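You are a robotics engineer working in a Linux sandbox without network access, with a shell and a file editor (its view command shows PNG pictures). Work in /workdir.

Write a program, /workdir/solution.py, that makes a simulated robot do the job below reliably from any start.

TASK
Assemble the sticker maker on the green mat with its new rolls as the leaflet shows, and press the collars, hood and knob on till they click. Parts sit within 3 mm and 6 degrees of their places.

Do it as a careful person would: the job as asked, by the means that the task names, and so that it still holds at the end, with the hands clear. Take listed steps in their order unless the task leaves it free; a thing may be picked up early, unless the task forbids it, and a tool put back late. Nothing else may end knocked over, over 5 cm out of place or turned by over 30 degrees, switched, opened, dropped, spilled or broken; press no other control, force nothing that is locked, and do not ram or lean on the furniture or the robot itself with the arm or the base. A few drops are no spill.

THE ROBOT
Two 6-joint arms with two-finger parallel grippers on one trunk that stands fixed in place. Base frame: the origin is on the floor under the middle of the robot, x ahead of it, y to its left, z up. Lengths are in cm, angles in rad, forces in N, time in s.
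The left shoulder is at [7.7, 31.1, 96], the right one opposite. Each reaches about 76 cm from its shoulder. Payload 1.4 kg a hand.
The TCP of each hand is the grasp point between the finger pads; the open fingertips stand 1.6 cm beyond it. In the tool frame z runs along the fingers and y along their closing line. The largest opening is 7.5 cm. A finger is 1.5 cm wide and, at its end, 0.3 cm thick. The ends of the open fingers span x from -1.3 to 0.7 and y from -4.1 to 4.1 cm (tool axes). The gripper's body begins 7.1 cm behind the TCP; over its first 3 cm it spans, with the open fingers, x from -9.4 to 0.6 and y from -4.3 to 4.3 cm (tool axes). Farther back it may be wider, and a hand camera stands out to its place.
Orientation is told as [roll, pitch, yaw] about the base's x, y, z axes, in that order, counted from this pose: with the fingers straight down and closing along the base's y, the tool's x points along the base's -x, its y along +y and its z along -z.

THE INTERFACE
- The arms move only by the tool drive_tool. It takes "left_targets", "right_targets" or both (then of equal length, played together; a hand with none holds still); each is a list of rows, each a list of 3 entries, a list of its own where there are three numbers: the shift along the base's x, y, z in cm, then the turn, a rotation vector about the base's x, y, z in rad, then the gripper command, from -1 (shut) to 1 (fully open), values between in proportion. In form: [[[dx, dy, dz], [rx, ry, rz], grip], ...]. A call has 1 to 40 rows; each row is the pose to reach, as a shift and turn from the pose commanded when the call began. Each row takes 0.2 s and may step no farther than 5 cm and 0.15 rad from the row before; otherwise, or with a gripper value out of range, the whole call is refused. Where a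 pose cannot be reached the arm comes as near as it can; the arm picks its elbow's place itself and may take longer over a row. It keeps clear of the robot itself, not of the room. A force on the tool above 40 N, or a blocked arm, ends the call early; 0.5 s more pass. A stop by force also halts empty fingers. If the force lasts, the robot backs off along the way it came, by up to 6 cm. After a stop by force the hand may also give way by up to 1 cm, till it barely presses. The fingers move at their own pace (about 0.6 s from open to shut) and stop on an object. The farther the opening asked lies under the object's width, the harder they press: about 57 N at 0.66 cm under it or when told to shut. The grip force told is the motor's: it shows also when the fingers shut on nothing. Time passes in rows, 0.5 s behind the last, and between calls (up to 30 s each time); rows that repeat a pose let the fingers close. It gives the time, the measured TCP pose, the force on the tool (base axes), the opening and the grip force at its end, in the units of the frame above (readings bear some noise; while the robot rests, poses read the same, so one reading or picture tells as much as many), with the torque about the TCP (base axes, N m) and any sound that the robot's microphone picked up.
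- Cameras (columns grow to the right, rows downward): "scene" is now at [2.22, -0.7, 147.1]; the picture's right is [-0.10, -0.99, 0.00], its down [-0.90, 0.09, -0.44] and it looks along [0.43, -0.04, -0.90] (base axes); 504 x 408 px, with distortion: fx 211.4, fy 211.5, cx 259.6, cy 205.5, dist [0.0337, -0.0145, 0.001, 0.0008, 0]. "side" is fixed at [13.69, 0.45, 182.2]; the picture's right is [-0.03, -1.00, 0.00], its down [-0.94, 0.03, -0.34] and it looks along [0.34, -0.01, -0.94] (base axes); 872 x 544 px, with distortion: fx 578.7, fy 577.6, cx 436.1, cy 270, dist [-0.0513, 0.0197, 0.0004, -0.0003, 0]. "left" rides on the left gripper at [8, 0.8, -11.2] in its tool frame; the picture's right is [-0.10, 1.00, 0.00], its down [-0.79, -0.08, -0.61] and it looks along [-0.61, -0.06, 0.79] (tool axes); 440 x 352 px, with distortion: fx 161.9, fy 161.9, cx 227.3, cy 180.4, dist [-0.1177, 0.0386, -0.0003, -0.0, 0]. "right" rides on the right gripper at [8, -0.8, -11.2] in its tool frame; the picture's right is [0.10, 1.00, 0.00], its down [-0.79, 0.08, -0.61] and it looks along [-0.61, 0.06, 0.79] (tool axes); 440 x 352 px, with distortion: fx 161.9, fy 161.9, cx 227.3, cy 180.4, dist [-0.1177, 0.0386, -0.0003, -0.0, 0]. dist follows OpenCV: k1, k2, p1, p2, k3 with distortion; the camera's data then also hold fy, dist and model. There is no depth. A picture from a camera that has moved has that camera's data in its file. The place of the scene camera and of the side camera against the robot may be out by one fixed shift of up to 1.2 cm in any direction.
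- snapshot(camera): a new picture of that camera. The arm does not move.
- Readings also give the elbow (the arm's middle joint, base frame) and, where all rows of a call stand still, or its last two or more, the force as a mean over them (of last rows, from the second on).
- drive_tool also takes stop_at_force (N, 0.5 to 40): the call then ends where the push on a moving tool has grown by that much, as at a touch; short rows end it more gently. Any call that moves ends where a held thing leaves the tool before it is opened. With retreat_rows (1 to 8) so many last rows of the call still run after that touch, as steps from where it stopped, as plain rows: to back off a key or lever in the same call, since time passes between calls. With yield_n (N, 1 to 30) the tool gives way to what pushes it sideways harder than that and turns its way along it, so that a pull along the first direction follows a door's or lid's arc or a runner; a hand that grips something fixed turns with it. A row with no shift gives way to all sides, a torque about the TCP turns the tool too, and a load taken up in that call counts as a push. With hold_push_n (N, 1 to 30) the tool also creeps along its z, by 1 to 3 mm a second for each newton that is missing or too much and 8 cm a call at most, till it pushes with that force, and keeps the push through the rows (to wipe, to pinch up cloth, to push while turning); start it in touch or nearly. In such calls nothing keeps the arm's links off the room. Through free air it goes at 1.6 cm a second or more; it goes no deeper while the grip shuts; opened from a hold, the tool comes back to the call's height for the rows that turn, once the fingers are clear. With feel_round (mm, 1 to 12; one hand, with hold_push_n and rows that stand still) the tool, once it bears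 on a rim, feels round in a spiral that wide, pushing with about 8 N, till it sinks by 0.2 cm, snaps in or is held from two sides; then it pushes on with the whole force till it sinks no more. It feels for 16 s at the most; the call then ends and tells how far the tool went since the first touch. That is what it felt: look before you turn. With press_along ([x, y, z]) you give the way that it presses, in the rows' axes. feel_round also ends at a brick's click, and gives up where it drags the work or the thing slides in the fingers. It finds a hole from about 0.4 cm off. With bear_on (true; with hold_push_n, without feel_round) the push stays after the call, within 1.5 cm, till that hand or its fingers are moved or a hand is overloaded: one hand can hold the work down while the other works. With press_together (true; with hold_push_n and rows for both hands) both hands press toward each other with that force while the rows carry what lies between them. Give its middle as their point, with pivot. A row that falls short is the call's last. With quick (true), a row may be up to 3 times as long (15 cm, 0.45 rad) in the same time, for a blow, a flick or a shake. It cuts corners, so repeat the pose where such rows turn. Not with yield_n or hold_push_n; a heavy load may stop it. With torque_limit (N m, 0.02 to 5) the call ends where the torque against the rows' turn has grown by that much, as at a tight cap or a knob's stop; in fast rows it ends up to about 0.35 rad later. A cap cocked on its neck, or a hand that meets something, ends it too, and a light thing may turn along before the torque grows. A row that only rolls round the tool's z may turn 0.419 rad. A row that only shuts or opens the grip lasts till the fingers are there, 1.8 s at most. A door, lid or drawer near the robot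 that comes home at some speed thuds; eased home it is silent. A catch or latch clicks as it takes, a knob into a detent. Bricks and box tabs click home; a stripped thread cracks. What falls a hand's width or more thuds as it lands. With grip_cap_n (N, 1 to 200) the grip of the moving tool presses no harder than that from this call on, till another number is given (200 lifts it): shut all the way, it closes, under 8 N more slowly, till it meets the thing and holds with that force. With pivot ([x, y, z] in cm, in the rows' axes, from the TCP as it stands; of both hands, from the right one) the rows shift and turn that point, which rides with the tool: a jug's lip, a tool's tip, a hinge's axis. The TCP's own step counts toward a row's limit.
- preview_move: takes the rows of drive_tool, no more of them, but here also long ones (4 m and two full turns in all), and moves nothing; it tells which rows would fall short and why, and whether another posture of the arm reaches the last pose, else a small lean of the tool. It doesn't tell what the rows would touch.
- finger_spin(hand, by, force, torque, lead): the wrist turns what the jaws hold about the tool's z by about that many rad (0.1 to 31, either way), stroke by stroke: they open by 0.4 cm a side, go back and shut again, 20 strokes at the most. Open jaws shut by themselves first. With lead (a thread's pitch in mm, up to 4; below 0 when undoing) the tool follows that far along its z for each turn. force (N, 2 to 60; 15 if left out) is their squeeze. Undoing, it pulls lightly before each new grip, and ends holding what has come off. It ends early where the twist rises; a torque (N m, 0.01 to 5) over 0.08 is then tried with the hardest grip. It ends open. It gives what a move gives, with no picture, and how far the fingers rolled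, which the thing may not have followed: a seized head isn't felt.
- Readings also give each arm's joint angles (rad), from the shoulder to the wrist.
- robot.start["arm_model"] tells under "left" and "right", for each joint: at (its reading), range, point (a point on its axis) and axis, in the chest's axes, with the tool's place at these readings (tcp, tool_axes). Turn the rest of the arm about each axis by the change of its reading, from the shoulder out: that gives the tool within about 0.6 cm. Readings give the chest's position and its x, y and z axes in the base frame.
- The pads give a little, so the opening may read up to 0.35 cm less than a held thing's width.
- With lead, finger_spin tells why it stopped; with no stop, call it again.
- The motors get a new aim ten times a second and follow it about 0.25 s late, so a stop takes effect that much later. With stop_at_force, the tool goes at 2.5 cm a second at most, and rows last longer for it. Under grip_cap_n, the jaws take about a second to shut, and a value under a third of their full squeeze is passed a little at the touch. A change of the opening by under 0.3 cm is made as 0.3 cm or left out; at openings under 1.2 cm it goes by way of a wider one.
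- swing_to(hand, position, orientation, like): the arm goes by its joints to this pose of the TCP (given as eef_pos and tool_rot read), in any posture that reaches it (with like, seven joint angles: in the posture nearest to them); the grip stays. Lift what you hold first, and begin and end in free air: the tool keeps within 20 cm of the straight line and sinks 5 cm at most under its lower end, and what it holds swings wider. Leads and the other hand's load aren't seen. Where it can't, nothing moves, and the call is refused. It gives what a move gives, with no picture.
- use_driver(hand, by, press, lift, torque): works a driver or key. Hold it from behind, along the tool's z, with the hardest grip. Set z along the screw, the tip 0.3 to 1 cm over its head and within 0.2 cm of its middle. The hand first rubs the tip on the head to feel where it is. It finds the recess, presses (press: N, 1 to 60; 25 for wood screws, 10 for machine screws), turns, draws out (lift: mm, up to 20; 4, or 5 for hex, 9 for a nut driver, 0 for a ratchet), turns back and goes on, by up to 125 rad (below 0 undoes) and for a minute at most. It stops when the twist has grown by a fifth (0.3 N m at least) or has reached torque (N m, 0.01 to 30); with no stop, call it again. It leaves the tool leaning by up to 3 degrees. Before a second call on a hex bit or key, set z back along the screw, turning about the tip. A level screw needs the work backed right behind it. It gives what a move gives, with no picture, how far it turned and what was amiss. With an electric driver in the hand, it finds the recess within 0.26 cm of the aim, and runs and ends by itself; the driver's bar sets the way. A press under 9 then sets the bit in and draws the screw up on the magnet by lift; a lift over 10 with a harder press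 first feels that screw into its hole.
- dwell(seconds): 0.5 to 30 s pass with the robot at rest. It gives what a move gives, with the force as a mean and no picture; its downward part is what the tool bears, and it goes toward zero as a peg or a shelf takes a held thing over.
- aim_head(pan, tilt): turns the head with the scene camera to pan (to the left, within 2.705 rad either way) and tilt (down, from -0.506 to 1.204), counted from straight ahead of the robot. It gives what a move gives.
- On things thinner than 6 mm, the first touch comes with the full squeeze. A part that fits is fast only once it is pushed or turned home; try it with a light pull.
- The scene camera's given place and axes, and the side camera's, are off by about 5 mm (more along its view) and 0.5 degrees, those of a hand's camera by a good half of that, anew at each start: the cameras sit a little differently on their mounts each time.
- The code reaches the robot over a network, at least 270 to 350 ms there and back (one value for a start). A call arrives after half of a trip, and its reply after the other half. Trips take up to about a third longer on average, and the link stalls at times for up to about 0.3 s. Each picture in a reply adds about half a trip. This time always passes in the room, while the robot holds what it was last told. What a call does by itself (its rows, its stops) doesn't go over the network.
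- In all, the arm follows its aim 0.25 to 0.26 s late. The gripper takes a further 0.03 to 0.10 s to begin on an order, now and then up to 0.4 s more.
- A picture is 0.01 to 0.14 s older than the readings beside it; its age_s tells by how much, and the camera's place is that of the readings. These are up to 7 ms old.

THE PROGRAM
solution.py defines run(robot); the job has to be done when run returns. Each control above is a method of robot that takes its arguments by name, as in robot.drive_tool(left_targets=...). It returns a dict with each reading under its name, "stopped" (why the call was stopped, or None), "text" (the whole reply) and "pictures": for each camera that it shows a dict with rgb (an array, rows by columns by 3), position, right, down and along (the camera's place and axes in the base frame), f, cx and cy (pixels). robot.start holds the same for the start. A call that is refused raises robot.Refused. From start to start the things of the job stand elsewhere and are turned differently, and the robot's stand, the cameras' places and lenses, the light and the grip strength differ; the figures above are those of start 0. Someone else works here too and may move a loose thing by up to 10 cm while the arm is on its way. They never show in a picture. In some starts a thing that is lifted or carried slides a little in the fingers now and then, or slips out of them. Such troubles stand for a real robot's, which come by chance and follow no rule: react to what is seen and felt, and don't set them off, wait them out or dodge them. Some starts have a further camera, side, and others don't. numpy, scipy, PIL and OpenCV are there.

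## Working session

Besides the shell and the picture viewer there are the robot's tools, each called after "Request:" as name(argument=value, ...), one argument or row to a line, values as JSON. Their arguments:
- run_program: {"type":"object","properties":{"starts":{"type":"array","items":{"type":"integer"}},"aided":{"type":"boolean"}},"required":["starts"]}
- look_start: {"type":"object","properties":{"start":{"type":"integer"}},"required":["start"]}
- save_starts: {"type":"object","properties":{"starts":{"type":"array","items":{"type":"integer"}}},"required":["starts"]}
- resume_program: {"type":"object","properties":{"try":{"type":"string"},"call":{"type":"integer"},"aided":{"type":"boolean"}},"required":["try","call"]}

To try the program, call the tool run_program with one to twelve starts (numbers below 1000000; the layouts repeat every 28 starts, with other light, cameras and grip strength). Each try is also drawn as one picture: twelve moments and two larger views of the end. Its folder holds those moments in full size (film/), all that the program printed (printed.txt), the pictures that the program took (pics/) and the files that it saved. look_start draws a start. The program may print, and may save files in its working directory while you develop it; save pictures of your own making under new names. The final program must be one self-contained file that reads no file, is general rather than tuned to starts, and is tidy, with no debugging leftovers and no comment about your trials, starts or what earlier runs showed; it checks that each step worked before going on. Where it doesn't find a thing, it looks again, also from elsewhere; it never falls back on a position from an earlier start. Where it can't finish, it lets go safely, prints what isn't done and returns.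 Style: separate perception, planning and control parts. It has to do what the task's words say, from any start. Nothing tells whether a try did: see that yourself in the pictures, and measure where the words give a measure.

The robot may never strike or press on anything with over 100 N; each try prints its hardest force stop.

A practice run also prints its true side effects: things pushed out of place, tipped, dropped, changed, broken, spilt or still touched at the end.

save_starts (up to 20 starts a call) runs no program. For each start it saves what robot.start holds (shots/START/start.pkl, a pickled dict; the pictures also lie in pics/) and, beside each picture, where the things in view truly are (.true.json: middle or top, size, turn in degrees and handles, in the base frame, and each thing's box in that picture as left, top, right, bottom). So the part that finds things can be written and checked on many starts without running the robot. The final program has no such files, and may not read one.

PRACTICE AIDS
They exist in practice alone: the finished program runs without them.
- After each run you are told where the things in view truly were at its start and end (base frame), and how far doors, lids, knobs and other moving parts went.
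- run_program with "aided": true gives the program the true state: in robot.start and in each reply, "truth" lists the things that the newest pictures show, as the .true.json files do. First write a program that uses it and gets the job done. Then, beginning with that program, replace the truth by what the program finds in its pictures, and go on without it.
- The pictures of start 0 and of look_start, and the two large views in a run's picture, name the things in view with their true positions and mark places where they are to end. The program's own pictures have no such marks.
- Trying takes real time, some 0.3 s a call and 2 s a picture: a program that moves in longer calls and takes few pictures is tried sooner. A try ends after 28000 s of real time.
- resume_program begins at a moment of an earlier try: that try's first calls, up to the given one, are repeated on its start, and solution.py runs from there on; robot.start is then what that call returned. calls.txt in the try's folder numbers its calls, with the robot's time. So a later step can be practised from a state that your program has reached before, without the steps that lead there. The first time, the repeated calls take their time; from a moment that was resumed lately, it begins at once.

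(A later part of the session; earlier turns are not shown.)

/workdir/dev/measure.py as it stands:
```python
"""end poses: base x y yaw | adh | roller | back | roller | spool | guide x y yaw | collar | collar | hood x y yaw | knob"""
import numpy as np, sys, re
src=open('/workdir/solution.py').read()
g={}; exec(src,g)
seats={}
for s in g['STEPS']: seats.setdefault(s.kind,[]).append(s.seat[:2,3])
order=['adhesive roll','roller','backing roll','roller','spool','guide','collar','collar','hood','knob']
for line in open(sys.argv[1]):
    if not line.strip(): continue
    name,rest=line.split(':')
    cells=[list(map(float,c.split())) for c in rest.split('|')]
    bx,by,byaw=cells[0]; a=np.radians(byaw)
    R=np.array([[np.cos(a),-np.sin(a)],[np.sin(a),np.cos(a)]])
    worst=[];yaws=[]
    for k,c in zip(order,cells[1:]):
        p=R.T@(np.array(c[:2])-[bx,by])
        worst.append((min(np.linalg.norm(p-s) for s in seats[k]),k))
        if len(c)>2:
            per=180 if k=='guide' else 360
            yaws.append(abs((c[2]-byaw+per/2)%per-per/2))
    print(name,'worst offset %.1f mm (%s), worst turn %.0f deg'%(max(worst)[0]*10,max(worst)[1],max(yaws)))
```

Request:
run_program(
  starts=[118,119,120,122,123,124,126,130,131,133,134,135],
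)

```text
start 118: the program ran to its end; ended at 776 s after 417 calls; force stops 0; side effects: none; picture: runs/065_start118/film.png
truly, at the start (base frame, cm): sticker maker base middle [56.7, 6.9, 77.8], turned 177.0 degrees; adhesive roll middle [67.0, 25.3, 76.6], turned 108.0 degrees; pinch roller middle [61.0, 18.6, 76.8], turned -120.0 degrees; backing paper roll middle [34.8, 34.7, 76.8], turned -2.0 degrees; pinch roller middle [52.6, 17.6, 76.8], turned -115.0 degrees; take-up spool middle [34.7, 24.6, 78.2], turned -155.0 degrees; exit guide middle [39.1, 2.3, 76.9], turned -91.0 degrees; retaining collar middle [47.8, 40.3, 75.4], turned -125.0 degrees; retaining collar middle [51.5, 26.0, 75.4], turned 30.0 degrees; clear hood middle [54.7, -16.5, 78.5], turned -108.0 degrees; winding knob middle [38.6, 15.4, 75.8], turned -129.0 degrees; green project board middle [49.8, 8.1, 74.9], turned -91.0 degrees
truly, at the end (base frame, cm): sticker maker base middle [51.6, 8.1, 77.8], turned 177.0 degrees; adhesive roll middle [56.5, 4.5, 77.8], turned 83.0 degrees; pinch roller middle [50.5, 9.2, 77.8], turned 158.0 degrees; backing paper roll middle [56.8, 11.1, 77.8], turned -105.0 degrees; pinch roller middle [50.4, 7.0, 77.8], turned -163.0 degrees; take-up spool middle [45.9, 4.9, 79.2], turned -169.0 degrees; exit guide middle [46.1, 9.9, 77.9], turned 178.0 degrees; retaining collar middle [56.8, 11.1, 80.3], turned -146.0 degrees; retaining collar middle [56.5, 4.5, 80.3], turned 15.0 degrees; clear hood middle [51.6, 8.1, 79.6], turned 177.0 degrees; winding knob middle [45.9, 4.9, 82.3], turned -154.0 degrees
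The sticker maker is assembled.

start 119: the program ran to its end; ended at 643 s after 343 calls; force stops 0; side effects: none; picture: runs/065_start119/film.png
truly, at the start (base frame, cm): sticker maker base middle [48.3, -1.5, 77.8], turned -89.0 degrees; adhesive roll middle [28.8, 22.7, 76.8], turned -124.0 degrees; pinch roller middle [36.0, 25.1, 76.8], turned -92.0 degrees; backing paper roll middle [55.1, 24.6, 76.8], turned -88.0 degrees; pinch roller middle [59.0, 6.6, 76.8], turned 174.0 degrees; take-up spool middle [29.4, 11.5, 78.2], turned 166.0 degrees; exit guide middle [34.5, -7.8, 76.9], turned -89.0 degrees; retaining collar middle [29.9, 5.9, 75.4], turned -78.0 degrees; retaining collar middle [58.1, 19.1, 75.4], turned 43.0 degrees; clear hood middle [52.2, -25.0, 78.5], turned 95.0 degrees; winding knob middle [33.9, -24.2, 75.8], turned -175.0 degrees; green project board middle [44.9, -1.6, 74.9], turned -89.0 degrees
truly, at the end (base frame, cm): sticker maker base middle [48.3, -1.5, 77.8], turned -88.0 degrees; adhesive roll middle [51.4, 3.6, 77.8], turned -24.0 degrees; pinch roller middle [49.4, -2.7, 77.8], turned -129.0 degrees; backing paper roll middle [44.8, 3.4, 77.8], turned -113.0 degrees; pinch roller middle [47.3, -2.8, 77.8], turned -161.0 degrees; take-up spool middle [51.8, -6.8, 79.2], turned 100.0 degrees; exit guide middle [46.8, -7.2, 77.9], turned -88.0 degrees; retaining collar middle [44.9, 3.4, 80.3], turned -59.0 degrees; retaining collar middle [51.5, 3.6, 80.3], turned 37.0 degrees; clear hood middle [48.3, -1.5, 79.6], turned -88.0 degrees; winding knob middle [51.8, -6.8, 82.3], turned -167.0 degrees
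The sticker maker is assembled.

start 120: the program ran to its end; ended at 733 s after 390 calls; force stops 0; side effects: none; picture: runs/065_start120/film.png
truly, at the start (base frame, cm): sticker maker base middle [55.1, 4.3, 77.8], turned -121.0 degrees; adhesive roll middle [56.9, 27.8, 76.8], turned -91.0 degrees; pinch roller middle [38.3, 22.9, 76.8], turned 126.0 degrees; backing paper roll middle [32.1, 9.5, 76.8], turned -2.0 degrees; pinch roller middle [38.6, 29.0, 76.8], turned 43.0 degrees; take-up spool middle [33.7, -21.7, 78.2], turned -79.0 degrees; exit guide middle [34.3, -2.8, 76.9], turned -91.0 degrees; retaining collar middle [37.2, 16.0, 75.4], turned 40.0 degrees; retaining collar middle [34.2, 24.8, 75.4], turned 170.0 degrees; clear hood middle [50.5, -19.3, 78.5], turned -91.0 degrees; winding knob middle [34.4, -11.5, 75.8], turned -148.0 degrees; green project board middle [44.9, 3.0, 74.9], turned -91.0 degrees
truly, at the end (base frame, cm): sticker maker base middle [48.9, 7.1, 77.8], turned -121.0 degrees; adhesive roll middle [54.2, 9.7, 77.8], turned -103.0 degrees; pinch roller middle [49.2, 5.5, 77.8], turned 113.0 degrees; backing paper roll middle [48.7, 13.1, 77.8], turned 27.0 degrees; pinch roller middle [47.4, 6.6, 77.8], turned 14.0 degrees; take-up spool middle [49.0, 0.7, 79.2], turned -54.0 degrees; exit guide middle [44.5, 3.2, 77.9], turned -121.0 degrees; retaining collar middle [54.3, 9.7, 80.3], turned 45.0 degrees; retaining collar middle [48.6, 13.1, 80.3], turned 169.0 degrees; clear hood middle [48.9, 7.1, 79.6], turned -121.0 degrees; winding knob middle [49.0, 0.7, 82.3], turned -128.0 degrees
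The roller has slid in the fingers.
The sticker maker is assembled.

start 122: the program ran to its end; ended at 813 s after 431 calls; force stops 0; side effects: none; picture: runs/065_start122/film.png
truly, at the start (base frame, cm): sticker maker base middle [58.0, -8.1, 77.8], turned 100.0 degrees; adhesive roll middle [45.4, 24.0, 76.8], turned 179.0 degrees; pinch roller middle [39.9, 23.2, 76.8], turned 39.0 degrees; backing paper roll middle [56.9, 24.6, 76.8], turned -77.0 degrees; pinch roller middle [50.1, 16.8, 76.8], turned 123.0 degrees; take-up spool middle [37.1, 3.0, 78.2], turned 44.0 degrees; exit guide middle [39.4, -14.3, 76.9], turned -90.0 degrees; retaining collar middle [59.7, 15.7, 75.4], turned 11.0 degrees; retaining collar middle [43.5, 14.3, 75.4], turned -76.0 degrees; clear hood middle [57.3, -33.1, 78.5], turned 115.0 degrees; winding knob middle [36.5, -30.6, 75.8], turned -109.0 degrees; green project board middle [49.8, -8.3, 74.9], turned -90.0 degrees
truly, at the end (base frame, cm): sticker maker base middle [53.5, -8.0, 77.8], turned 98.0 degrees; adhesive roll middle [50.9, -13.5, 77.8], turned 173.0 degrees; pinch roller middle [54.3, -6.8, 77.8], turned -2.0 degrees; backing paper roll middle [57.5, -12.6, 77.8], turned -72.0 degrees; pinch roller middle [52.2, -7.0, 77.8], turned 133.0 degrees; take-up spool middle [49.3, -3.1, 79.2], turned -1.0 degrees; exit guide middle [54.3, -2.3, 77.9], turned -82.0 degrees; retaining collar middle [57.5, -12.6, 80.3], turned -40.0 degrees; retaining collar middle [50.9, -13.5, 80.3], turned -84.0 degrees; clear hood middle [53.5, -8.1, 79.6], turned 98.0 degrees; winding knob middle [49.3, -3.1, 82.3], turned -77.0 degrees
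The guide has slid in the fingers.
The sticker maker is assembled.

start 123: the program ran to its end; ended at 653 s after 347 calls; force stops 0; side effects: none; picture: runs/065_start123/film.png
truly, at the start (base frame, cm): sticker maker base middle [43.7, 4.6, 77.8], turned -90.0 degrees; adhesive roll middle [55.9, 31.2, 76.8], turned -30.0 degrees; pinch roller middle [35.0, 36.5, 76.8], turned 179.0 degrees; backing paper roll middle [24.7, 33.4, 76.8], turned 93.0 degrees; pinch roller middle [42.7, 29.6, 76.8], turned 131.0 degrees; take-up spool middle [25.7, -8.1, 78.2], turned -14.0 degrees; exit guide middle [29.8, -1.5, 76.9], turned -90.0 degrees; retaining collar middle [32.3, 24.8, 75.4], turned 76.0 degrees; retaining collar middle [34.2, 18.4, 75.4], turned 119.0 degrees; clear hood middle [46.4, -17.5, 78.5], turned -90.0 degrees; winding knob middle [33.0, -7.4, 75.8], turned 52.0 degrees; green project board middle [40.2, 4.6, 74.9], turned -90.0 degrees
truly, at the end (base frame, cm): sticker maker base middle [43.7, 4.6, 77.8], turned -90.0 degrees; adhesive roll middle [47.0, 9.6, 77.8], turned -64.0 degrees; pinch roller middle [42.7, 3.4, 77.8], turned 166.0 degrees; backing paper roll middle [40.4, 9.6, 77.8], turned 81.0 degrees; pinch roller middle [44.7, 3.4, 77.8], turned 105.0 degrees; take-up spool middle [47.2, -0.9, 79.2], turned 14.0 degrees; exit guide middle [42.2, -1.0, 77.9], turned -90.0 degrees; retaining collar middle [40.4, 9.6, 80.3], turned 63.0 degrees; retaining collar middle [47.0, 9.7, 80.3], turned 116.0 degrees; clear hood middle [43.7, 4.6, 79.6], turned -90.0 degrees; winding knob middle [47.2, -0.9, 82.3], turned 42.0 degrees
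The sticker maker is assembled.

start 124: the program ran to its end; ended at 744 s after 391 calls; force stops 0; side effects: none; picture: runs/065_start124/film.png
truly, at the start (base frame, cm): sticker maker base middle [43.5, -2.0, 77.8], turned -90.0 degrees; adhesive roll middle [30.8, 21.9, 76.8], turned -153.0 degrees; pinch roller middle [36.9, 12.4, 76.8], turned 127.0 degrees; backing paper roll middle [44.2, 11.9, 76.8], turned -64.0 degrees; pinch roller middle [25.4, -3.8, 76.8], turned 76.0 degrees; take-up spool middle [54.3, 4.5, 78.2], turned 165.0 degrees; exit guide middle [29.5, -8.0, 76.9], turned -90.0 degrees; retaining collar middle [29.6, 2.9, 75.4], turned -174.0 degrees; retaining collar middle [49.1, 27.5, 75.4], turned 117.0 degrees; clear hood middle [44.0, -22.3, 78.5], turned 6.0 degrees; winding knob middle [23.4, 7.5, 75.6], turned 107.0 degrees; green project board middle [40.0, -2.0, 74.9], turned -90.0 degrees; sticker maker leaflet middle [71.6, 1.1, 87.3], turned -96.0 degrees
truly, at the end (base frame, cm): sticker maker base middle [43.4, -2.0, 77.8], turned -90.0 degrees; adhesive roll middle [46.7, 3.0, 77.8], turned -175.0 degrees; pinch roller middle [42.4, -3.2, 77.8], turned 163.0 degrees; backing paper roll middle [40.1, 3.0, 77.8], turned -46.0 degrees; pinch roller middle [44.5, -3.2, 77.8], turned 59.0 degrees; take-up spool middle [46.9, -7.5, 79.2], turned 157.0 degrees; exit guide middle [41.7, -7.6, 77.9], turned -90.0 degrees; retaining collar middle [40.2, 3.0, 80.3], turned -161.0 degrees; retaining collar middle [46.8, 3.0, 80.3], turned 87.0 degrees; clear hood middle [43.5, -2.0, 79.6], turned -90.0 degrees; winding knob middle [46.9, -7.5, 82.3], turned -27.0 degrees
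The sticker maker is assembled.

start 126: the program ran to its end; ended at 655 s after 356 calls; force stops 0; side effects: none; picture: runs/065_start126/film.png
truly, at the start (base frame, cm): sticker maker base middle [47.3, -14.0, 77.8], turned -89.0 degrees; adhesive roll middle [45.2, 15.1, 76.8], turned -11.0 degrees; pinch roller middle [33.4, -12.0, 76.8], turned -2.0 degrees; backing paper roll middle [53.3, 8.9, 76.8], turned 27.0 degrees; pinch roller middle [38.4, 16.2, 76.8], turned -152.0 degrees; take-up spool middle [28.4, -21.8, 78.2], turned 77.0 degrees; exit guide middle [33.4, -20.3, 76.9], turned -89.0 degrees; retaining collar middle [52.2, 17.1, 75.4], turned 77.0 degrees; retaining collar middle [32.1, -15.5, 75.4], turned 2.0 degrees; clear hood middle [53.0, -32.9, 78.5], turned -9.0 degrees; winding knob middle [28.2, -28.6, 75.8], turned 90.0 degrees; green project board middle [43.8, -14.1, 74.9], turned -89.0 degrees
truly, at the end (base frame, cm): sticker maker base middle [47.2, -14.0, 77.8], turned -88.0 degrees; adhesive roll middle [50.4, -8.9, 77.8], turned -23.0 degrees; pinch roller middle [48.3, -15.2, 77.8], turned -27.0 degrees; backing paper roll middle [43.8, -9.0, 77.8], turned 16.0 degrees; pinch roller middle [46.2, -15.3, 77.8], turned 154.0 degrees; take-up spool middle [50.7, -19.4, 79.2], turned 38.0 degrees; exit guide middle [45.8, -19.7, 77.9], turned -88.0 degrees; retaining collar middle [43.8, -9.1, 80.3], turned 40.0 degrees; retaining collar middle [50.4, -8.9, 80.3], turned -40.0 degrees; clear hood middle [47.2, -14.0, 79.6], turned -88.0 degrees; winding knob middle [50.7, -19.4, 82.3], turned 32.0 degrees
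The sticker maker is assembled.

start 130: the program ran to its end; ended at 948 s after 479 calls; force stops 0; side effects: none; picture: runs/065_start130/film.png
truly, at the start (base frame, cm): sticker maker base middle [53.5, 3.0, 77.8], turned -90.0 degrees; adhesive roll middle [58.0, 28.5, 76.8], turned -90.0 degrees; pinch roller middle [53.0, 25.2, 76.8], turned -117.0 degrees; backing paper roll middle [55.0, 17.8, 76.8], turned -169.0 degrees; pinch roller middle [41.8, 14.4, 76.8], turned 44.0 degrees; take-up spool middle [57.1, 41.6, 76.1], turned -12.0 degrees; exit guide middle [39.5, -3.0, 76.9], turned -90.0 degrees; retaining collar middle [66.4, 24.1, 75.1], turned -54.0 degrees; retaining collar middle [36.4, 28.0, 75.4], turned -145.0 degrees; clear hood middle [55.4, -22.6, 78.5], turned 113.0 degrees; winding knob middle [33.4, 9.7, 75.6], turned -108.0 degrees; green project board middle [50.0, 3.0, 74.9], turned -90.0 degrees
truly, at the end (base frame, cm): sticker maker base middle [53.4, 2.9, 77.8], turned -90.0 degrees; adhesive roll middle [56.7, 7.9, 77.8], turned -82.0 degrees; pinch roller middle [54.5, 1.7, 77.8], turned -158.0 degrees; backing paper roll middle [50.2, 7.9, 77.8], turned 177.0 degrees; pinch roller middle [52.4, 1.7, 77.8], turned 64.0 degrees; take-up spool middle [56.9, -2.6, 79.2], turned 177.0 degrees; exit guide middle [51.9, -2.7, 77.9], turned -90.0 degrees; retaining collar middle [56.8, 7.9, 80.3], turned -23.0 degrees; retaining collar middle [50.2, 7.9, 80.3], turned -172.0 degrees; clear hood middle [53.5, 2.9, 79.6], turned -90.0 degrees; winding knob middle [56.9, -2.6, 82.3], turned -110.0 degrees
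Note: the collar is not to be seen from here.
Note: the left hand was stopped (stopped in row 8 (left hand): the held thing left the tool; the commanded pose is now the measured one).
Note: the adhesive roll slipped out of the fingers.
The hood has slid in the fingers.
The sticker maker is assembled.

start 131: the program ran to its end; ended at 741 s after 411 calls; force stops 0; side effects: none; picture: runs/065_start131/film.png
truly, at the start (base frame, cm): sticker maker base middle [61.8, -3.6, 77.8], turned 34.0 degrees; adhesive roll middle [62.3, 29.2, 76.6], turned -49.0 degrees; pinch roller middle [38.1, 7.4, 76.8], turned -90.0 degrees; backing paper roll middle [43.4, 24.2, 76.8], turned -97.0 degrees; pinch roller middle [66.2, 20.6, 76.8], turned 48.0 degrees; take-up spool middle [56.5, 20.4, 78.2], turned -132.0 degrees; exit guide middle [43.3, -10.9, 76.9], turned -90.0 degrees; retaining collar middle [49.0, 25.8, 75.4], turned 85.0 degrees; retaining collar middle [56.9, 14.5, 75.4], turned 2.0 degrees; clear hood middle [57.8, -27.4, 78.5], turned -15.0 degrees; winding knob middle [39.0, -10.9, 75.8], turned -153.0 degrees; green project board middle [53.8, -4.9, 74.9], turned -90.0 degrees
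truly, at the end (base frame, cm): sticker maker base middle [49.8, 3.1, 77.8], turned 34.0 degrees; adhesive roll middle [43.7, 3.1, 77.8], turned -140.0 degrees; pinch roller middle [50.2, 4.7, 77.8], turned -88.0 degrees; backing paper roll middle [47.5, -2.4, 77.8], turned -63.0 degrees; pinch roller middle [51.3, 2.9, 77.8], turned 4.0 degrees; take-up spool middle [52.4, 9.0, 79.2], turned -120.0 degrees; exit guide middle [55.3, 4.9, 77.9], turned -146.0 degrees; retaining collar middle [43.8, 3.1, 80.3], turned 56.0 degrees; retaining collar middle [47.4, -2.4, 80.3], turned -6.0 degrees; clear hood middle [49.7, 3.1, 79.6], turned 34.0 degrees; winding knob middle [52.4, 9.0, 82.3], turned -131.0 degrees
Note: the left hand was stopped (stopped in row 7 (left hand): the held thing left the tool; the commanded pose is now the measured one).
Note: the backing roll slipped out of the fingers.
Note: the left hand was stopped (stopped in row 6 (left hand): the held thing left the tool; the commanded pose is now the measured one).
Note: the backing roll slipped out of the fingers.
The sticker maker is assembled.

start 133: the program ran to its end; ended at 889 s after 475 calls; force stops 0; side effects: none; picture: runs/065_start133/film.png
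truly, at the start (base frame, cm): sticker maker base middle [55.3, 4.6, 77.8], turned -40.0 degrees; adhesive roll middle [64.4, 33.1, 76.8], turned -55.0 degrees; pinch roller middle [38.8, 33.8, 76.8], turned 79.0 degrees; backing paper roll middle [58.0, 19.5, 76.8], turned -90.0 degrees; pinch roller middle [36.3, 24.3, 76.8], turned -168.0 degrees; take-up spool middle [46.2, 32.0, 78.2], turned -7.0 degrees; exit guide middle [39.5, -3.0, 76.9], turned -90.0 degrees; retaining collar middle [53.2, 27.9, 75.4], turned 96.0 degrees; retaining collar middle [39.5, 28.8, 75.4], turned -117.0 degrees; clear hood middle [56.0, -19.2, 78.5], turned -90.0 degrees; winding knob middle [39.7, 15.8, 75.8], turned -159.0 degrees; green project board middle [50.0, 3.0, 74.9], turned -90.0 degrees
truly, at the end (base frame, cm): sticker maker base middle [49.7, 4.7, 77.8], turned -40.0 degrees; adhesive roll middle [48.0, 10.4, 77.8], turned -85.0 degrees; pinch roller middle [49.9, 3.1, 77.8], turned -104.0 degrees; backing paper roll middle [43.7, 5.4, 77.8], turned -61.0 degrees; pinch roller middle [51.2, 4.8, 77.8], turned -80.0 degrees; take-up spool middle [56.1, 3.8, 79.2], turned -37.0 degrees; exit guide middle [53.0, -0.1, 77.9], turned -40.0 degrees; retaining collar middle [48.0, 10.5, 80.3], turned 74.0 degrees; retaining collar middle [43.7, 5.4, 80.3], turned -145.0 degrees; clear hood middle [49.7, 4.7, 79.6], turned -40.0 degrees; winding knob middle [56.1, 3.8, 82.3], turned -175.0 degrees
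The sticker maker is assembled.

start 134: the program ran to its end; ended at 808 s after 441 calls; force stops 0; side effects: none; picture: runs/065_start134/film.png
truly, at the start (base frame, cm): sticker maker base middle [53.7, -12.7, 77.8], turned -91.0 degrees; adhesive roll middle [66.2, 11.5, 76.8], turned -21.0 degrees; pinch roller middle [40.0, -13.2, 76.8], turned 157.0 degrees; backing paper roll middle [62.0, 1.7, 76.8], turned 12.0 degrees; pinch roller middle [38.7, -1.5, 76.8], turned 1.0 degrees; take-up spool middle [46.6, 17.9, 78.2], turned -16.0 degrees; exit guide middle [39.6, -18.3, 76.9], turned -91.0 degrees; retaining collar middle [61.5, 18.4, 75.4], turned -28.0 degrees; retaining collar middle [35.1, 3.7, 75.4], turned -151.0 degrees; clear hood middle [55.7, -34.9, 78.5], turned -91.0 degrees; winding knob middle [40.8, -40.4, 75.8], turned 19.0 degrees; green project board middle [50.2, -12.6, 74.9], turned -91.0 degrees
truly, at the end (base frame, cm): sticker maker base middle [53.4, -12.6, 77.8], turned -90.0 degrees; adhesive roll middle [56.8, -7.5, 77.8], turned -99.0 degrees; pinch roller middle [52.4, -13.8, 77.8], turned 110.0 degrees; backing paper roll middle [50.2, -7.5, 77.8], turned -7.0 degrees; pinch roller middle [54.5, -13.8, 77.8], turned -24.0 degrees; take-up spool middle [56.9, -18.0, 79.2], turned -71.0 degrees; exit guide middle [51.8, -18.2, 77.9], turned -90.0 degrees; retaining collar middle [50.2, -7.5, 80.3], turned -75.0 degrees; retaining collar middle [56.8, -7.6, 80.3], turned -154.0 degrees; clear hood middle [53.5, -12.5, 79.6], turned -90.0 degrees; winding knob middle [56.9, -18.0, 82.3], turned 45.0 degrees
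Note: the right hand was stopped (stopped in row 4 (right hand): the held thing left the tool; the commanded pose is now the measured one).
Note: the guide slipped out of the fingers.
Note: the left hand was stopped (stopped in row 5 (left hand): the held thing left the tool; the commanded pose is now the measured one).
Note: the adhesive roll slipped out of the fingers.
Note: the left hand was stopped (stopped in row 6 (left hand): the held thing left the tool; the commanded pose is now the measured one).
Note: the adhesive roll slipped out of the fingers.
The sticker maker is assembled.

start 135: the program ran to its end; ended at 802 s after 414 calls; force stops 0; side effects: none; picture: runs/065_start135/film.png
truly, at the start (base frame, cm): sticker maker base middle [53.2, -1.9, 77.8], turned -92.0 degrees; adhesive roll middle [44.2, 21.3, 76.8], turned -9.0 degrees; pinch roller middle [52.6, 12.3, 76.8], turned -127.0 degrees; backing paper roll middle [58.6, 20.4, 76.8], turned 118.0 degrees; pinch roller middle [63.5, 5.7, 76.8], turned 116.0 degrees; take-up spool middle [45.6, 31.1, 78.2], turned 90.0 degrees; exit guide middle [39.0, -7.3, 76.9], turned -92.0 degrees; retaining collar middle [42.1, 9.2, 75.4], turned 138.0 degrees; retaining collar middle [34.0, 23.0, 75.0], turned -86.0 degrees; clear hood middle [51.8, -28.1, 78.5], turned -107.0 degrees; winding knob middle [41.8, -13.5, 75.8], turned 50.0 degrees; green project board middle [49.7, -1.7, 74.9], turned -92.0 degrees
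truly, at the end (base frame, cm): sticker maker base middle [52.8, -1.7, 77.8], turned -92.0 degrees; adhesive roll middle [56.3, 3.3, 77.8], turned -32.0 degrees; pinch roller middle [53.8, -2.9, 77.8], turned -142.0 degrees; backing paper roll middle [49.8, 3.5, 77.8], turned 101.0 degrees; pinch roller middle [51.7, -2.8, 77.8], turned 134.0 degrees; take-up spool middle [56.1, -7.2, 79.2], turned 25.0 degrees; exit guide middle [51.1, -7.2, 77.9], turned -92.0 degrees; retaining collar middle [56.3, 3.2, 80.3], turned 160.0 degrees; retaining collar middle [49.7, 3.5, 80.3], turned -108.0 degrees; clear hood middle [52.8, -1.6, 79.6], turned -92.0 degrees; winding knob middle [56.1, -7.2, 82.3], turned 26.0 degrees
The hood has slid in the fingers.
The sticker maker is assembled.
```

```bash
cd /workdir/dev; cat > ends4.txt <<'EOF'
118: 51.6 8.1 177|56.5 4.5|50.5 9.2|56.8 11.1|50.4 7.0|45.9 4.9|46.1 9.9 178|56.8 11.1|56.5 4.5|51.6 8.1 177|45.9 4.9
119: 48.3 -1.5 -88|51.4 3.6|49.4 -2.7|44.8 3.4|47.3 -2.8|51.8 -6.8|46.8 -7.2 -88|44.9 3.4|51.5 3.6|48.3 -1.5 -88|51.8 -6.8
120: 48.9 7.1 -121|54.2 9.7|49.2 5.5|48.7 13.1|47.4 6.6|49.0 0.7|44.5 3.2 -121|54.3 9.7|48.6 13.1|48.9 7.1 -121|49.0 0.7
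122: 53.5 -8.0 98|50.9 -13.5|54.3 -6.8|57.5 -12.6|52.2 -7.0|49.3 -3.1|54.3 -2.3 -82|57.5 -12.6|50.9 -13.5|53.5 -8.1 98|49.3 -3.1
123: 43.7 4.6 -90|47.0 9.6|42.7 3.4|40.4 9.6|44.7 3.4|47.2 -0.9|42.2 -1.0 -90|40.4 9.6|47.0 9.7|43.7 4.6 -90|47.2 -0.9
124: 43.4 -2.0 -90|46.7 3.0|42.4 -3.2|40.1 3.0|44.5 -3.2|46.9 -7.5|41.7 -7.6 -90|40.2 3.0|46.8 3.0|43.5 -2.0 -90|46.9 -7.5
126: 47.2 -14.0 -88|50.4 -8.9|48.3 -15.2|43.8 -9.0|46.2 -15.3|50.7 -19.4|45.8 -19.7 -88|43.8 -9.1|50.4 -8.9|47.2 -14.0 -88|50.7 -19.4
130: 53.4 2.9 -90|56.7 7.9|54.5 1.7|50.2 7.9|52.4 1.7|56.9 -2.6|51.9 -2.7 -90|56.8 7.9|50.2 7.9|53.5 2.9 -90|56.9 -2.6
131: 49.8 3.1 34|43.7 3.1|50.2 4.7|47.5 -2.4|51.3 2.9|52.4 9.0|55.3 4.9 -146|43.8 3.1|47.4 -2.4|49.7 3.1 34|52.4 9.0
133: 49.7 4.7 -40|48.0 10.4|49.9 3.1|43.7 5.4|51.2 4.8|56.1 3.8|53.0 -0.1 -40|48.0 10.5|43.7 5.4|49.7 4.7 -40|56.1 3.8
134: 53.4 -12.6 -90|56.8 -7.5|52.4 -13.8|50.2 -7.5|54.5 -13.8|56.9 -18.0|51.8 -18.2 -90|50.2 -7.5|56.8 -7.6|53.5 -12.5 -90|56.9 -18.0
135: 52.8 -1.7 -92|56.3 3.3|53.8 -2.9|49.8 3.5|51.7 -2.8|56.1 -7.2|51.1 -7.2 -92|56.3 3.2|49.7 3.5|52.8 -1.6 -92|56.1 -7.2
EOF
python measure.py ends4.txt
```

```text
118 worst offset 1.3 mm (roller), worst turn 1 deg
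119 worst offset 1.2 mm (spool), worst turn 0 deg
120 worst offset 1.6 mm (guide), worst turn 0 deg
122 worst offset 1.5 mm (roller), worst turn 0 deg
123 worst offset 1.0 mm (spool), worst turn 0 deg
124 worst offset 1.0 mm (collar), worst turn 0 deg
126 worst offset 1.2 mm (backing roll), worst turn 0 deg
130 worst offset 1.0 mm (collar), worst turn 0 deg
131 worst offset 1.2 mm (adhesive roll), worst turn 0 deg
133 worst offset 1.2 mm (roller), worst turn 0 deg
134 worst offset 1.4 mm (hood), worst turn 0 deg
135 worst offset 1.5 mm (spool), worst turn 0 deg
```

Request:
run_program(
  starts=[136,138,139,140],
)

```text
start 136: the program ran to its end; ended at 763 s after 402 calls; force stops 0; side effects: none; picture: runs/066_start136/film.png
truly, at the start (base frame, cm): sticker maker base middle [48.5, 7.1, 77.8], turned -88.0 degrees; adhesive roll middle [55.7, 26.5, 76.8], turned 20.0 degrees; pinch roller middle [39.4, 18.3, 76.8], turned -159.0 degrees; backing paper roll middle [46.2, 41.5, 76.5], turned 94.0 degrees; pinch roller middle [37.7, 36.2, 76.8], turned -111.0 degrees; take-up spool middle [30.6, 34.7, 78.2], turned -138.0 degrees; exit guide middle [34.7, 0.6, 76.9], turned -88.0 degrees; retaining collar middle [39.7, -10.0, 75.4], turned -131.0 degrees; retaining collar middle [55.4, 33.2, 75.4], turned -43.0 degrees; clear hood middle [51.8, -15.0, 78.5], turned -88.0 degrees; winding knob middle [33.5, -6.9, 75.8], turned 53.0 degrees; green project board middle [45.0, 7.0, 74.9], turned -88.0 degrees
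truly, at the end (base frame, cm): sticker maker base middle [48.0, 6.6, 77.8], turned -88.0 degrees; adhesive roll middle [51.1, 11.9, 77.8], turned -3.0 degrees; pinch roller middle [49.1, 5.5, 77.8], turned -157.0 degrees; backing paper roll middle [44.5, 11.5, 77.8], turned -8.0 degrees; pinch roller middle [47.0, 5.5, 77.8], turned -126.0 degrees; take-up spool middle [51.6, 1.3, 79.2], turned -73.0 degrees; exit guide middle [46.6, 1.0, 77.9], turned -88.0 degrees; retaining collar middle [44.5, 11.5, 80.3], turned -112.0 degrees; retaining collar middle [51.1, 11.8, 80.3], turned -70.0 degrees; clear hood middle [48.0, 6.7, 79.6], turned -88.0 degrees; winding knob middle [51.6, 1.3, 82.3], turned 74.0 degrees
The sticker maker is assembled.

start 138: the program ran to its end; ended at 901 s after 459 calls; force stops 0; side effects: none; picture: runs/066_start138/film.png
truly, at the start (base frame, cm): sticker maker base middle [48.4, -3.5, 77.8], turned -88.0 degrees; adhesive roll middle [46.3, 26.6, 76.8], turned -137.0 degrees; pinch roller middle [32.9, 1.2, 76.8], turned 94.0 degrees; backing paper roll middle [61.0, 15.5, 76.6], turned -174.0 degrees; pinch roller middle [62.2, 21.1, 75.0], turned 87.0 degrees; take-up spool middle [29.4, -5.4, 78.2], turned 17.0 degrees; exit guide middle [34.6, -10.0, 76.9], turned -88.0 degrees; retaining collar middle [54.5, 12.2, 75.4], turned 164.0 degrees; retaining collar middle [46.7, 19.1, 75.4], turned -107.0 degrees; clear hood middle [53.4, -26.7, 78.5], turned -7.0 degrees; winding knob middle [60.7, -11.7, 75.8], turned -131.0 degrees; green project board middle [44.9, -3.6, 74.9], turned -88.0 degrees
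truly, at the end (base frame, cm): sticker maker base middle [48.4, -3.5, 77.8], turned -88.0 degrees; adhesive roll middle [51.5, 1.7, 77.8], turned -169.0 degrees; pinch roller middle [49.5, -4.7, 77.8], turned 83.0 degrees; backing paper roll middle [44.9, 1.4, 77.8], turned 128.0 degrees; pinch roller middle [47.4, -4.7, 77.8], turned 162.0 degrees; take-up spool middle [52.0, -8.9, 79.2], turned -27.0 degrees; exit guide middle [46.9, -9.1, 77.9], turned -88.0 degrees; retaining collar middle [44.9, 1.4, 80.3], turned 144.0 degrees; retaining collar middle [51.5, 1.7, 80.3], turned -119.0 degrees; clear hood middle [48.4, -3.5, 79.6], turned -88.0 degrees; winding knob middle [52.0, -8.9, 82.3], turned -160.0 degrees
The sticker maker is assembled.

start 139: the program ran to its end; ended at 881 s after 450 calls; force stops 0; side effects: none; picture: runs/066_start139/film.png
truly, at the start (base frame, cm): sticker maker base middle [52.1, 3.8, 77.6], turned -1.0 degrees; adhesive roll middle [57.0, 20.7, 76.6], turned -25.0 degrees; pinch roller middle [30.1, 30.5, 76.8], turned -76.0 degrees; backing paper roll middle [38.2, 25.5, 76.8], turned -6.0 degrees; pinch roller middle [43.9, 21.3, 76.8], turned -15.0 degrees; take-up spool middle [47.5, 14.6, 78.2], turned 166.0 degrees; exit guide middle [29.5, -3.0, 76.9], turned -90.0 degrees; retaining collar middle [55.5, 33.3, 75.4], turned 78.0 degrees; retaining collar middle [25.6, 25.4, 75.4], turned 44.0 degrees; clear hood middle [45.8, -23.1, 78.5], turned 94.0 degrees; winding knob middle [23.1, -14.0, 75.5], turned -65.0 degrees; green project board middle [40.0, 3.0, 74.9], turned -90.0 degrees
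truly, at the end (base frame, cm): sticker maker base middle [46.0, 0.9, 77.8], turned -1.0 degrees; adhesive roll middle [41.0, 4.3, 77.8], turned -80.0 degrees; pinch roller middle [47.1, -0.1, 77.8], turned -132.0 degrees; backing paper roll middle [40.9, -2.3, 77.8], turned -40.0 degrees; pinch roller middle [47.1, 2.0, 77.8], turned -68.0 degrees; take-up spool middle [51.5, 4.2, 79.2], turned 168.0 degrees; exit guide middle [51.5, -0.7, 77.9], turned 179.0 degrees; retaining collar middle [41.0, 4.3, 80.3], turned 38.0 degrees; retaining collar middle [40.9, -2.3, 80.3], turned -91.0 degrees; clear hood middle [45.9, 1.0, 79.6], turned -1.0 degrees; winding knob middle [51.5, 4.2, 82.3], turned 47.0 degrees
Note: the fingers did not shut on the adhesive roll.
The sticker maker is assembled.

start 140: the program ran to its end; ended at 1068 s after 549 calls; force stops 0; side effects: none; picture: runs/066_start140/film.png
truly, at the start (base frame, cm): sticker maker base middle [62.2, -4.1, 77.8], turned -16.0 degrees; adhesive roll middle [55.5, 19.4, 76.8], turned -180.0 degrees; pinch roller middle [39.9, -4.6, 76.8], turned -124.0 degrees; backing paper roll middle [47.7, 11.1, 76.8], turned -178.0 degrees; pinch roller middle [68.1, 18.9, 76.8], turned 40.0 degrees; take-up spool middle [47.0, 27.4, 78.2], turned -85.0 degrees; exit guide middle [44.5, -8.0, 76.9], turned -90.0 degrees; retaining collar middle [38.3, 25.3, 75.0], turned -49.0 degrees; retaining collar middle [39.5, 14.7, 75.4], turned 162.0 degrees; clear hood middle [61.0, -24.2, 78.5], turned -90.0 degrees; winding knob middle [41.4, -18.8, 75.8], turned -122.0 degrees; green project board middle [55.0, -2.0, 74.9], turned -90.0 degrees
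truly, at the end (base frame, cm): sticker maker base middle [57.1, -6.0, 77.8], turned -2.0 degrees; adhesive roll middle [52.2, -2.6, 77.8], turned 164.0 degrees; pinch roller middle [58.3, -5.0, 77.8], turned -110.0 degrees; backing paper roll middle [52.0, -9.1, 77.8], turned -172.0 degrees; pinch roller middle [58.3, -7.1, 77.8], turned 78.0 degrees; take-up spool middle [62.6, -2.8, 79.2], turned -148.0 degrees; exit guide middle [62.6, -7.7, 77.9], turned 178.0 degrees; retaining collar middle [52.2, -2.6, 80.3], turned -168.0 degrees; retaining collar middle [52.0, -9.2, 80.3], turned 124.0 degrees; clear hood middle [57.1, -6.0, 79.6], turned -2.0 degrees; winding knob middle [62.6, -2.8, 82.3], turned -104.0 degrees
The backing roll is no longer where it was.
Note: the backing roll has been moved.
The backing roll has slid in the fingers.
The sticker maker is assembled.
```

```bash
cd /workdir/dev; cat > ends5.txt <<'EOF'
136: 48.0 6.6 -88|51.1 11.9|49.1 5.5|44.5 11.5|47.0 5.5|51.6 1.3|46.6 1.0 -88|44.5 11.5|51.1 11.8|48.0 6.7 -88|51.6 1.3
138: 48.4 -3.5 -88|51.5 1.7|49.5 -4.7|44.9 1.4|47.4 -4.7|52.0 -8.9|46.9 -9.1 -88|44.9 1.4|51.5 1.7|48.4 -3.5 -88|52.0 -8.9
139: 46.0 0.9 -1|41.0 4.3|47.1 -0.1|40.9 -2.3|47.1 2.0|51.5 4.2|51.5 -0.7 179|41.0 4.3|40.9 -2.3|45.9 1.0 -1|51.5 4.2
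140: 57.1 -6.0 -2|52.2 -2.6|58.3 -5.0|52.0 -9.1|58.3 -7.1|62.6 -2.8|62.6 -7.7 178|52.2 -2.6|52.0 -9.2|57.1 -6.0 -2|62.6 -2.8
EOF
python measure.py ends5.txt; cmp ../solution.py solution_064.py && cmp ../solution.py ../runs/066_start140/solution.py && echo "final file = tested file"; cd ../runs; echo slipped; grep -c "slipped out" 06[456]_*/printed.txt | grep -v ":0"; echo slid; grep -l "has slid" 06[456]_*/printed.txt | wc -l; echo assembled; grep -l "is assembled" 06[456]_*/printed.txt | wc -l; echo retried; grep -lE "does not get|did not shut|does not go" 06[456]_*/printed.txt; echo moved; grep -lE "been moved|no longer|not where" 06[456]_*/printed.txt | wc -l
```

```text
136 worst offset 1.7 mm (adhesive roll), worst turn 0 deg
138 worst offset 1.1 mm (guide), worst turn 0 deg
139 worst offset 1.4 mm (hood), worst turn 0 deg
140 worst offset 1.2 mm (spool), worst turn 0 deg
final file = tested file
slipped
064_start116/printed.txt:2
064_start132/printed.txt:1
065_start130/printed.txt:1
065_start131/printed.txt:2
065_start134/printed.txt:3
slid
6
assembled
28
retried
064_start113/printed.txt
064_start115/printed.txt
064_start129/printed.txt
066_start139/printed.txt
moved
8
```

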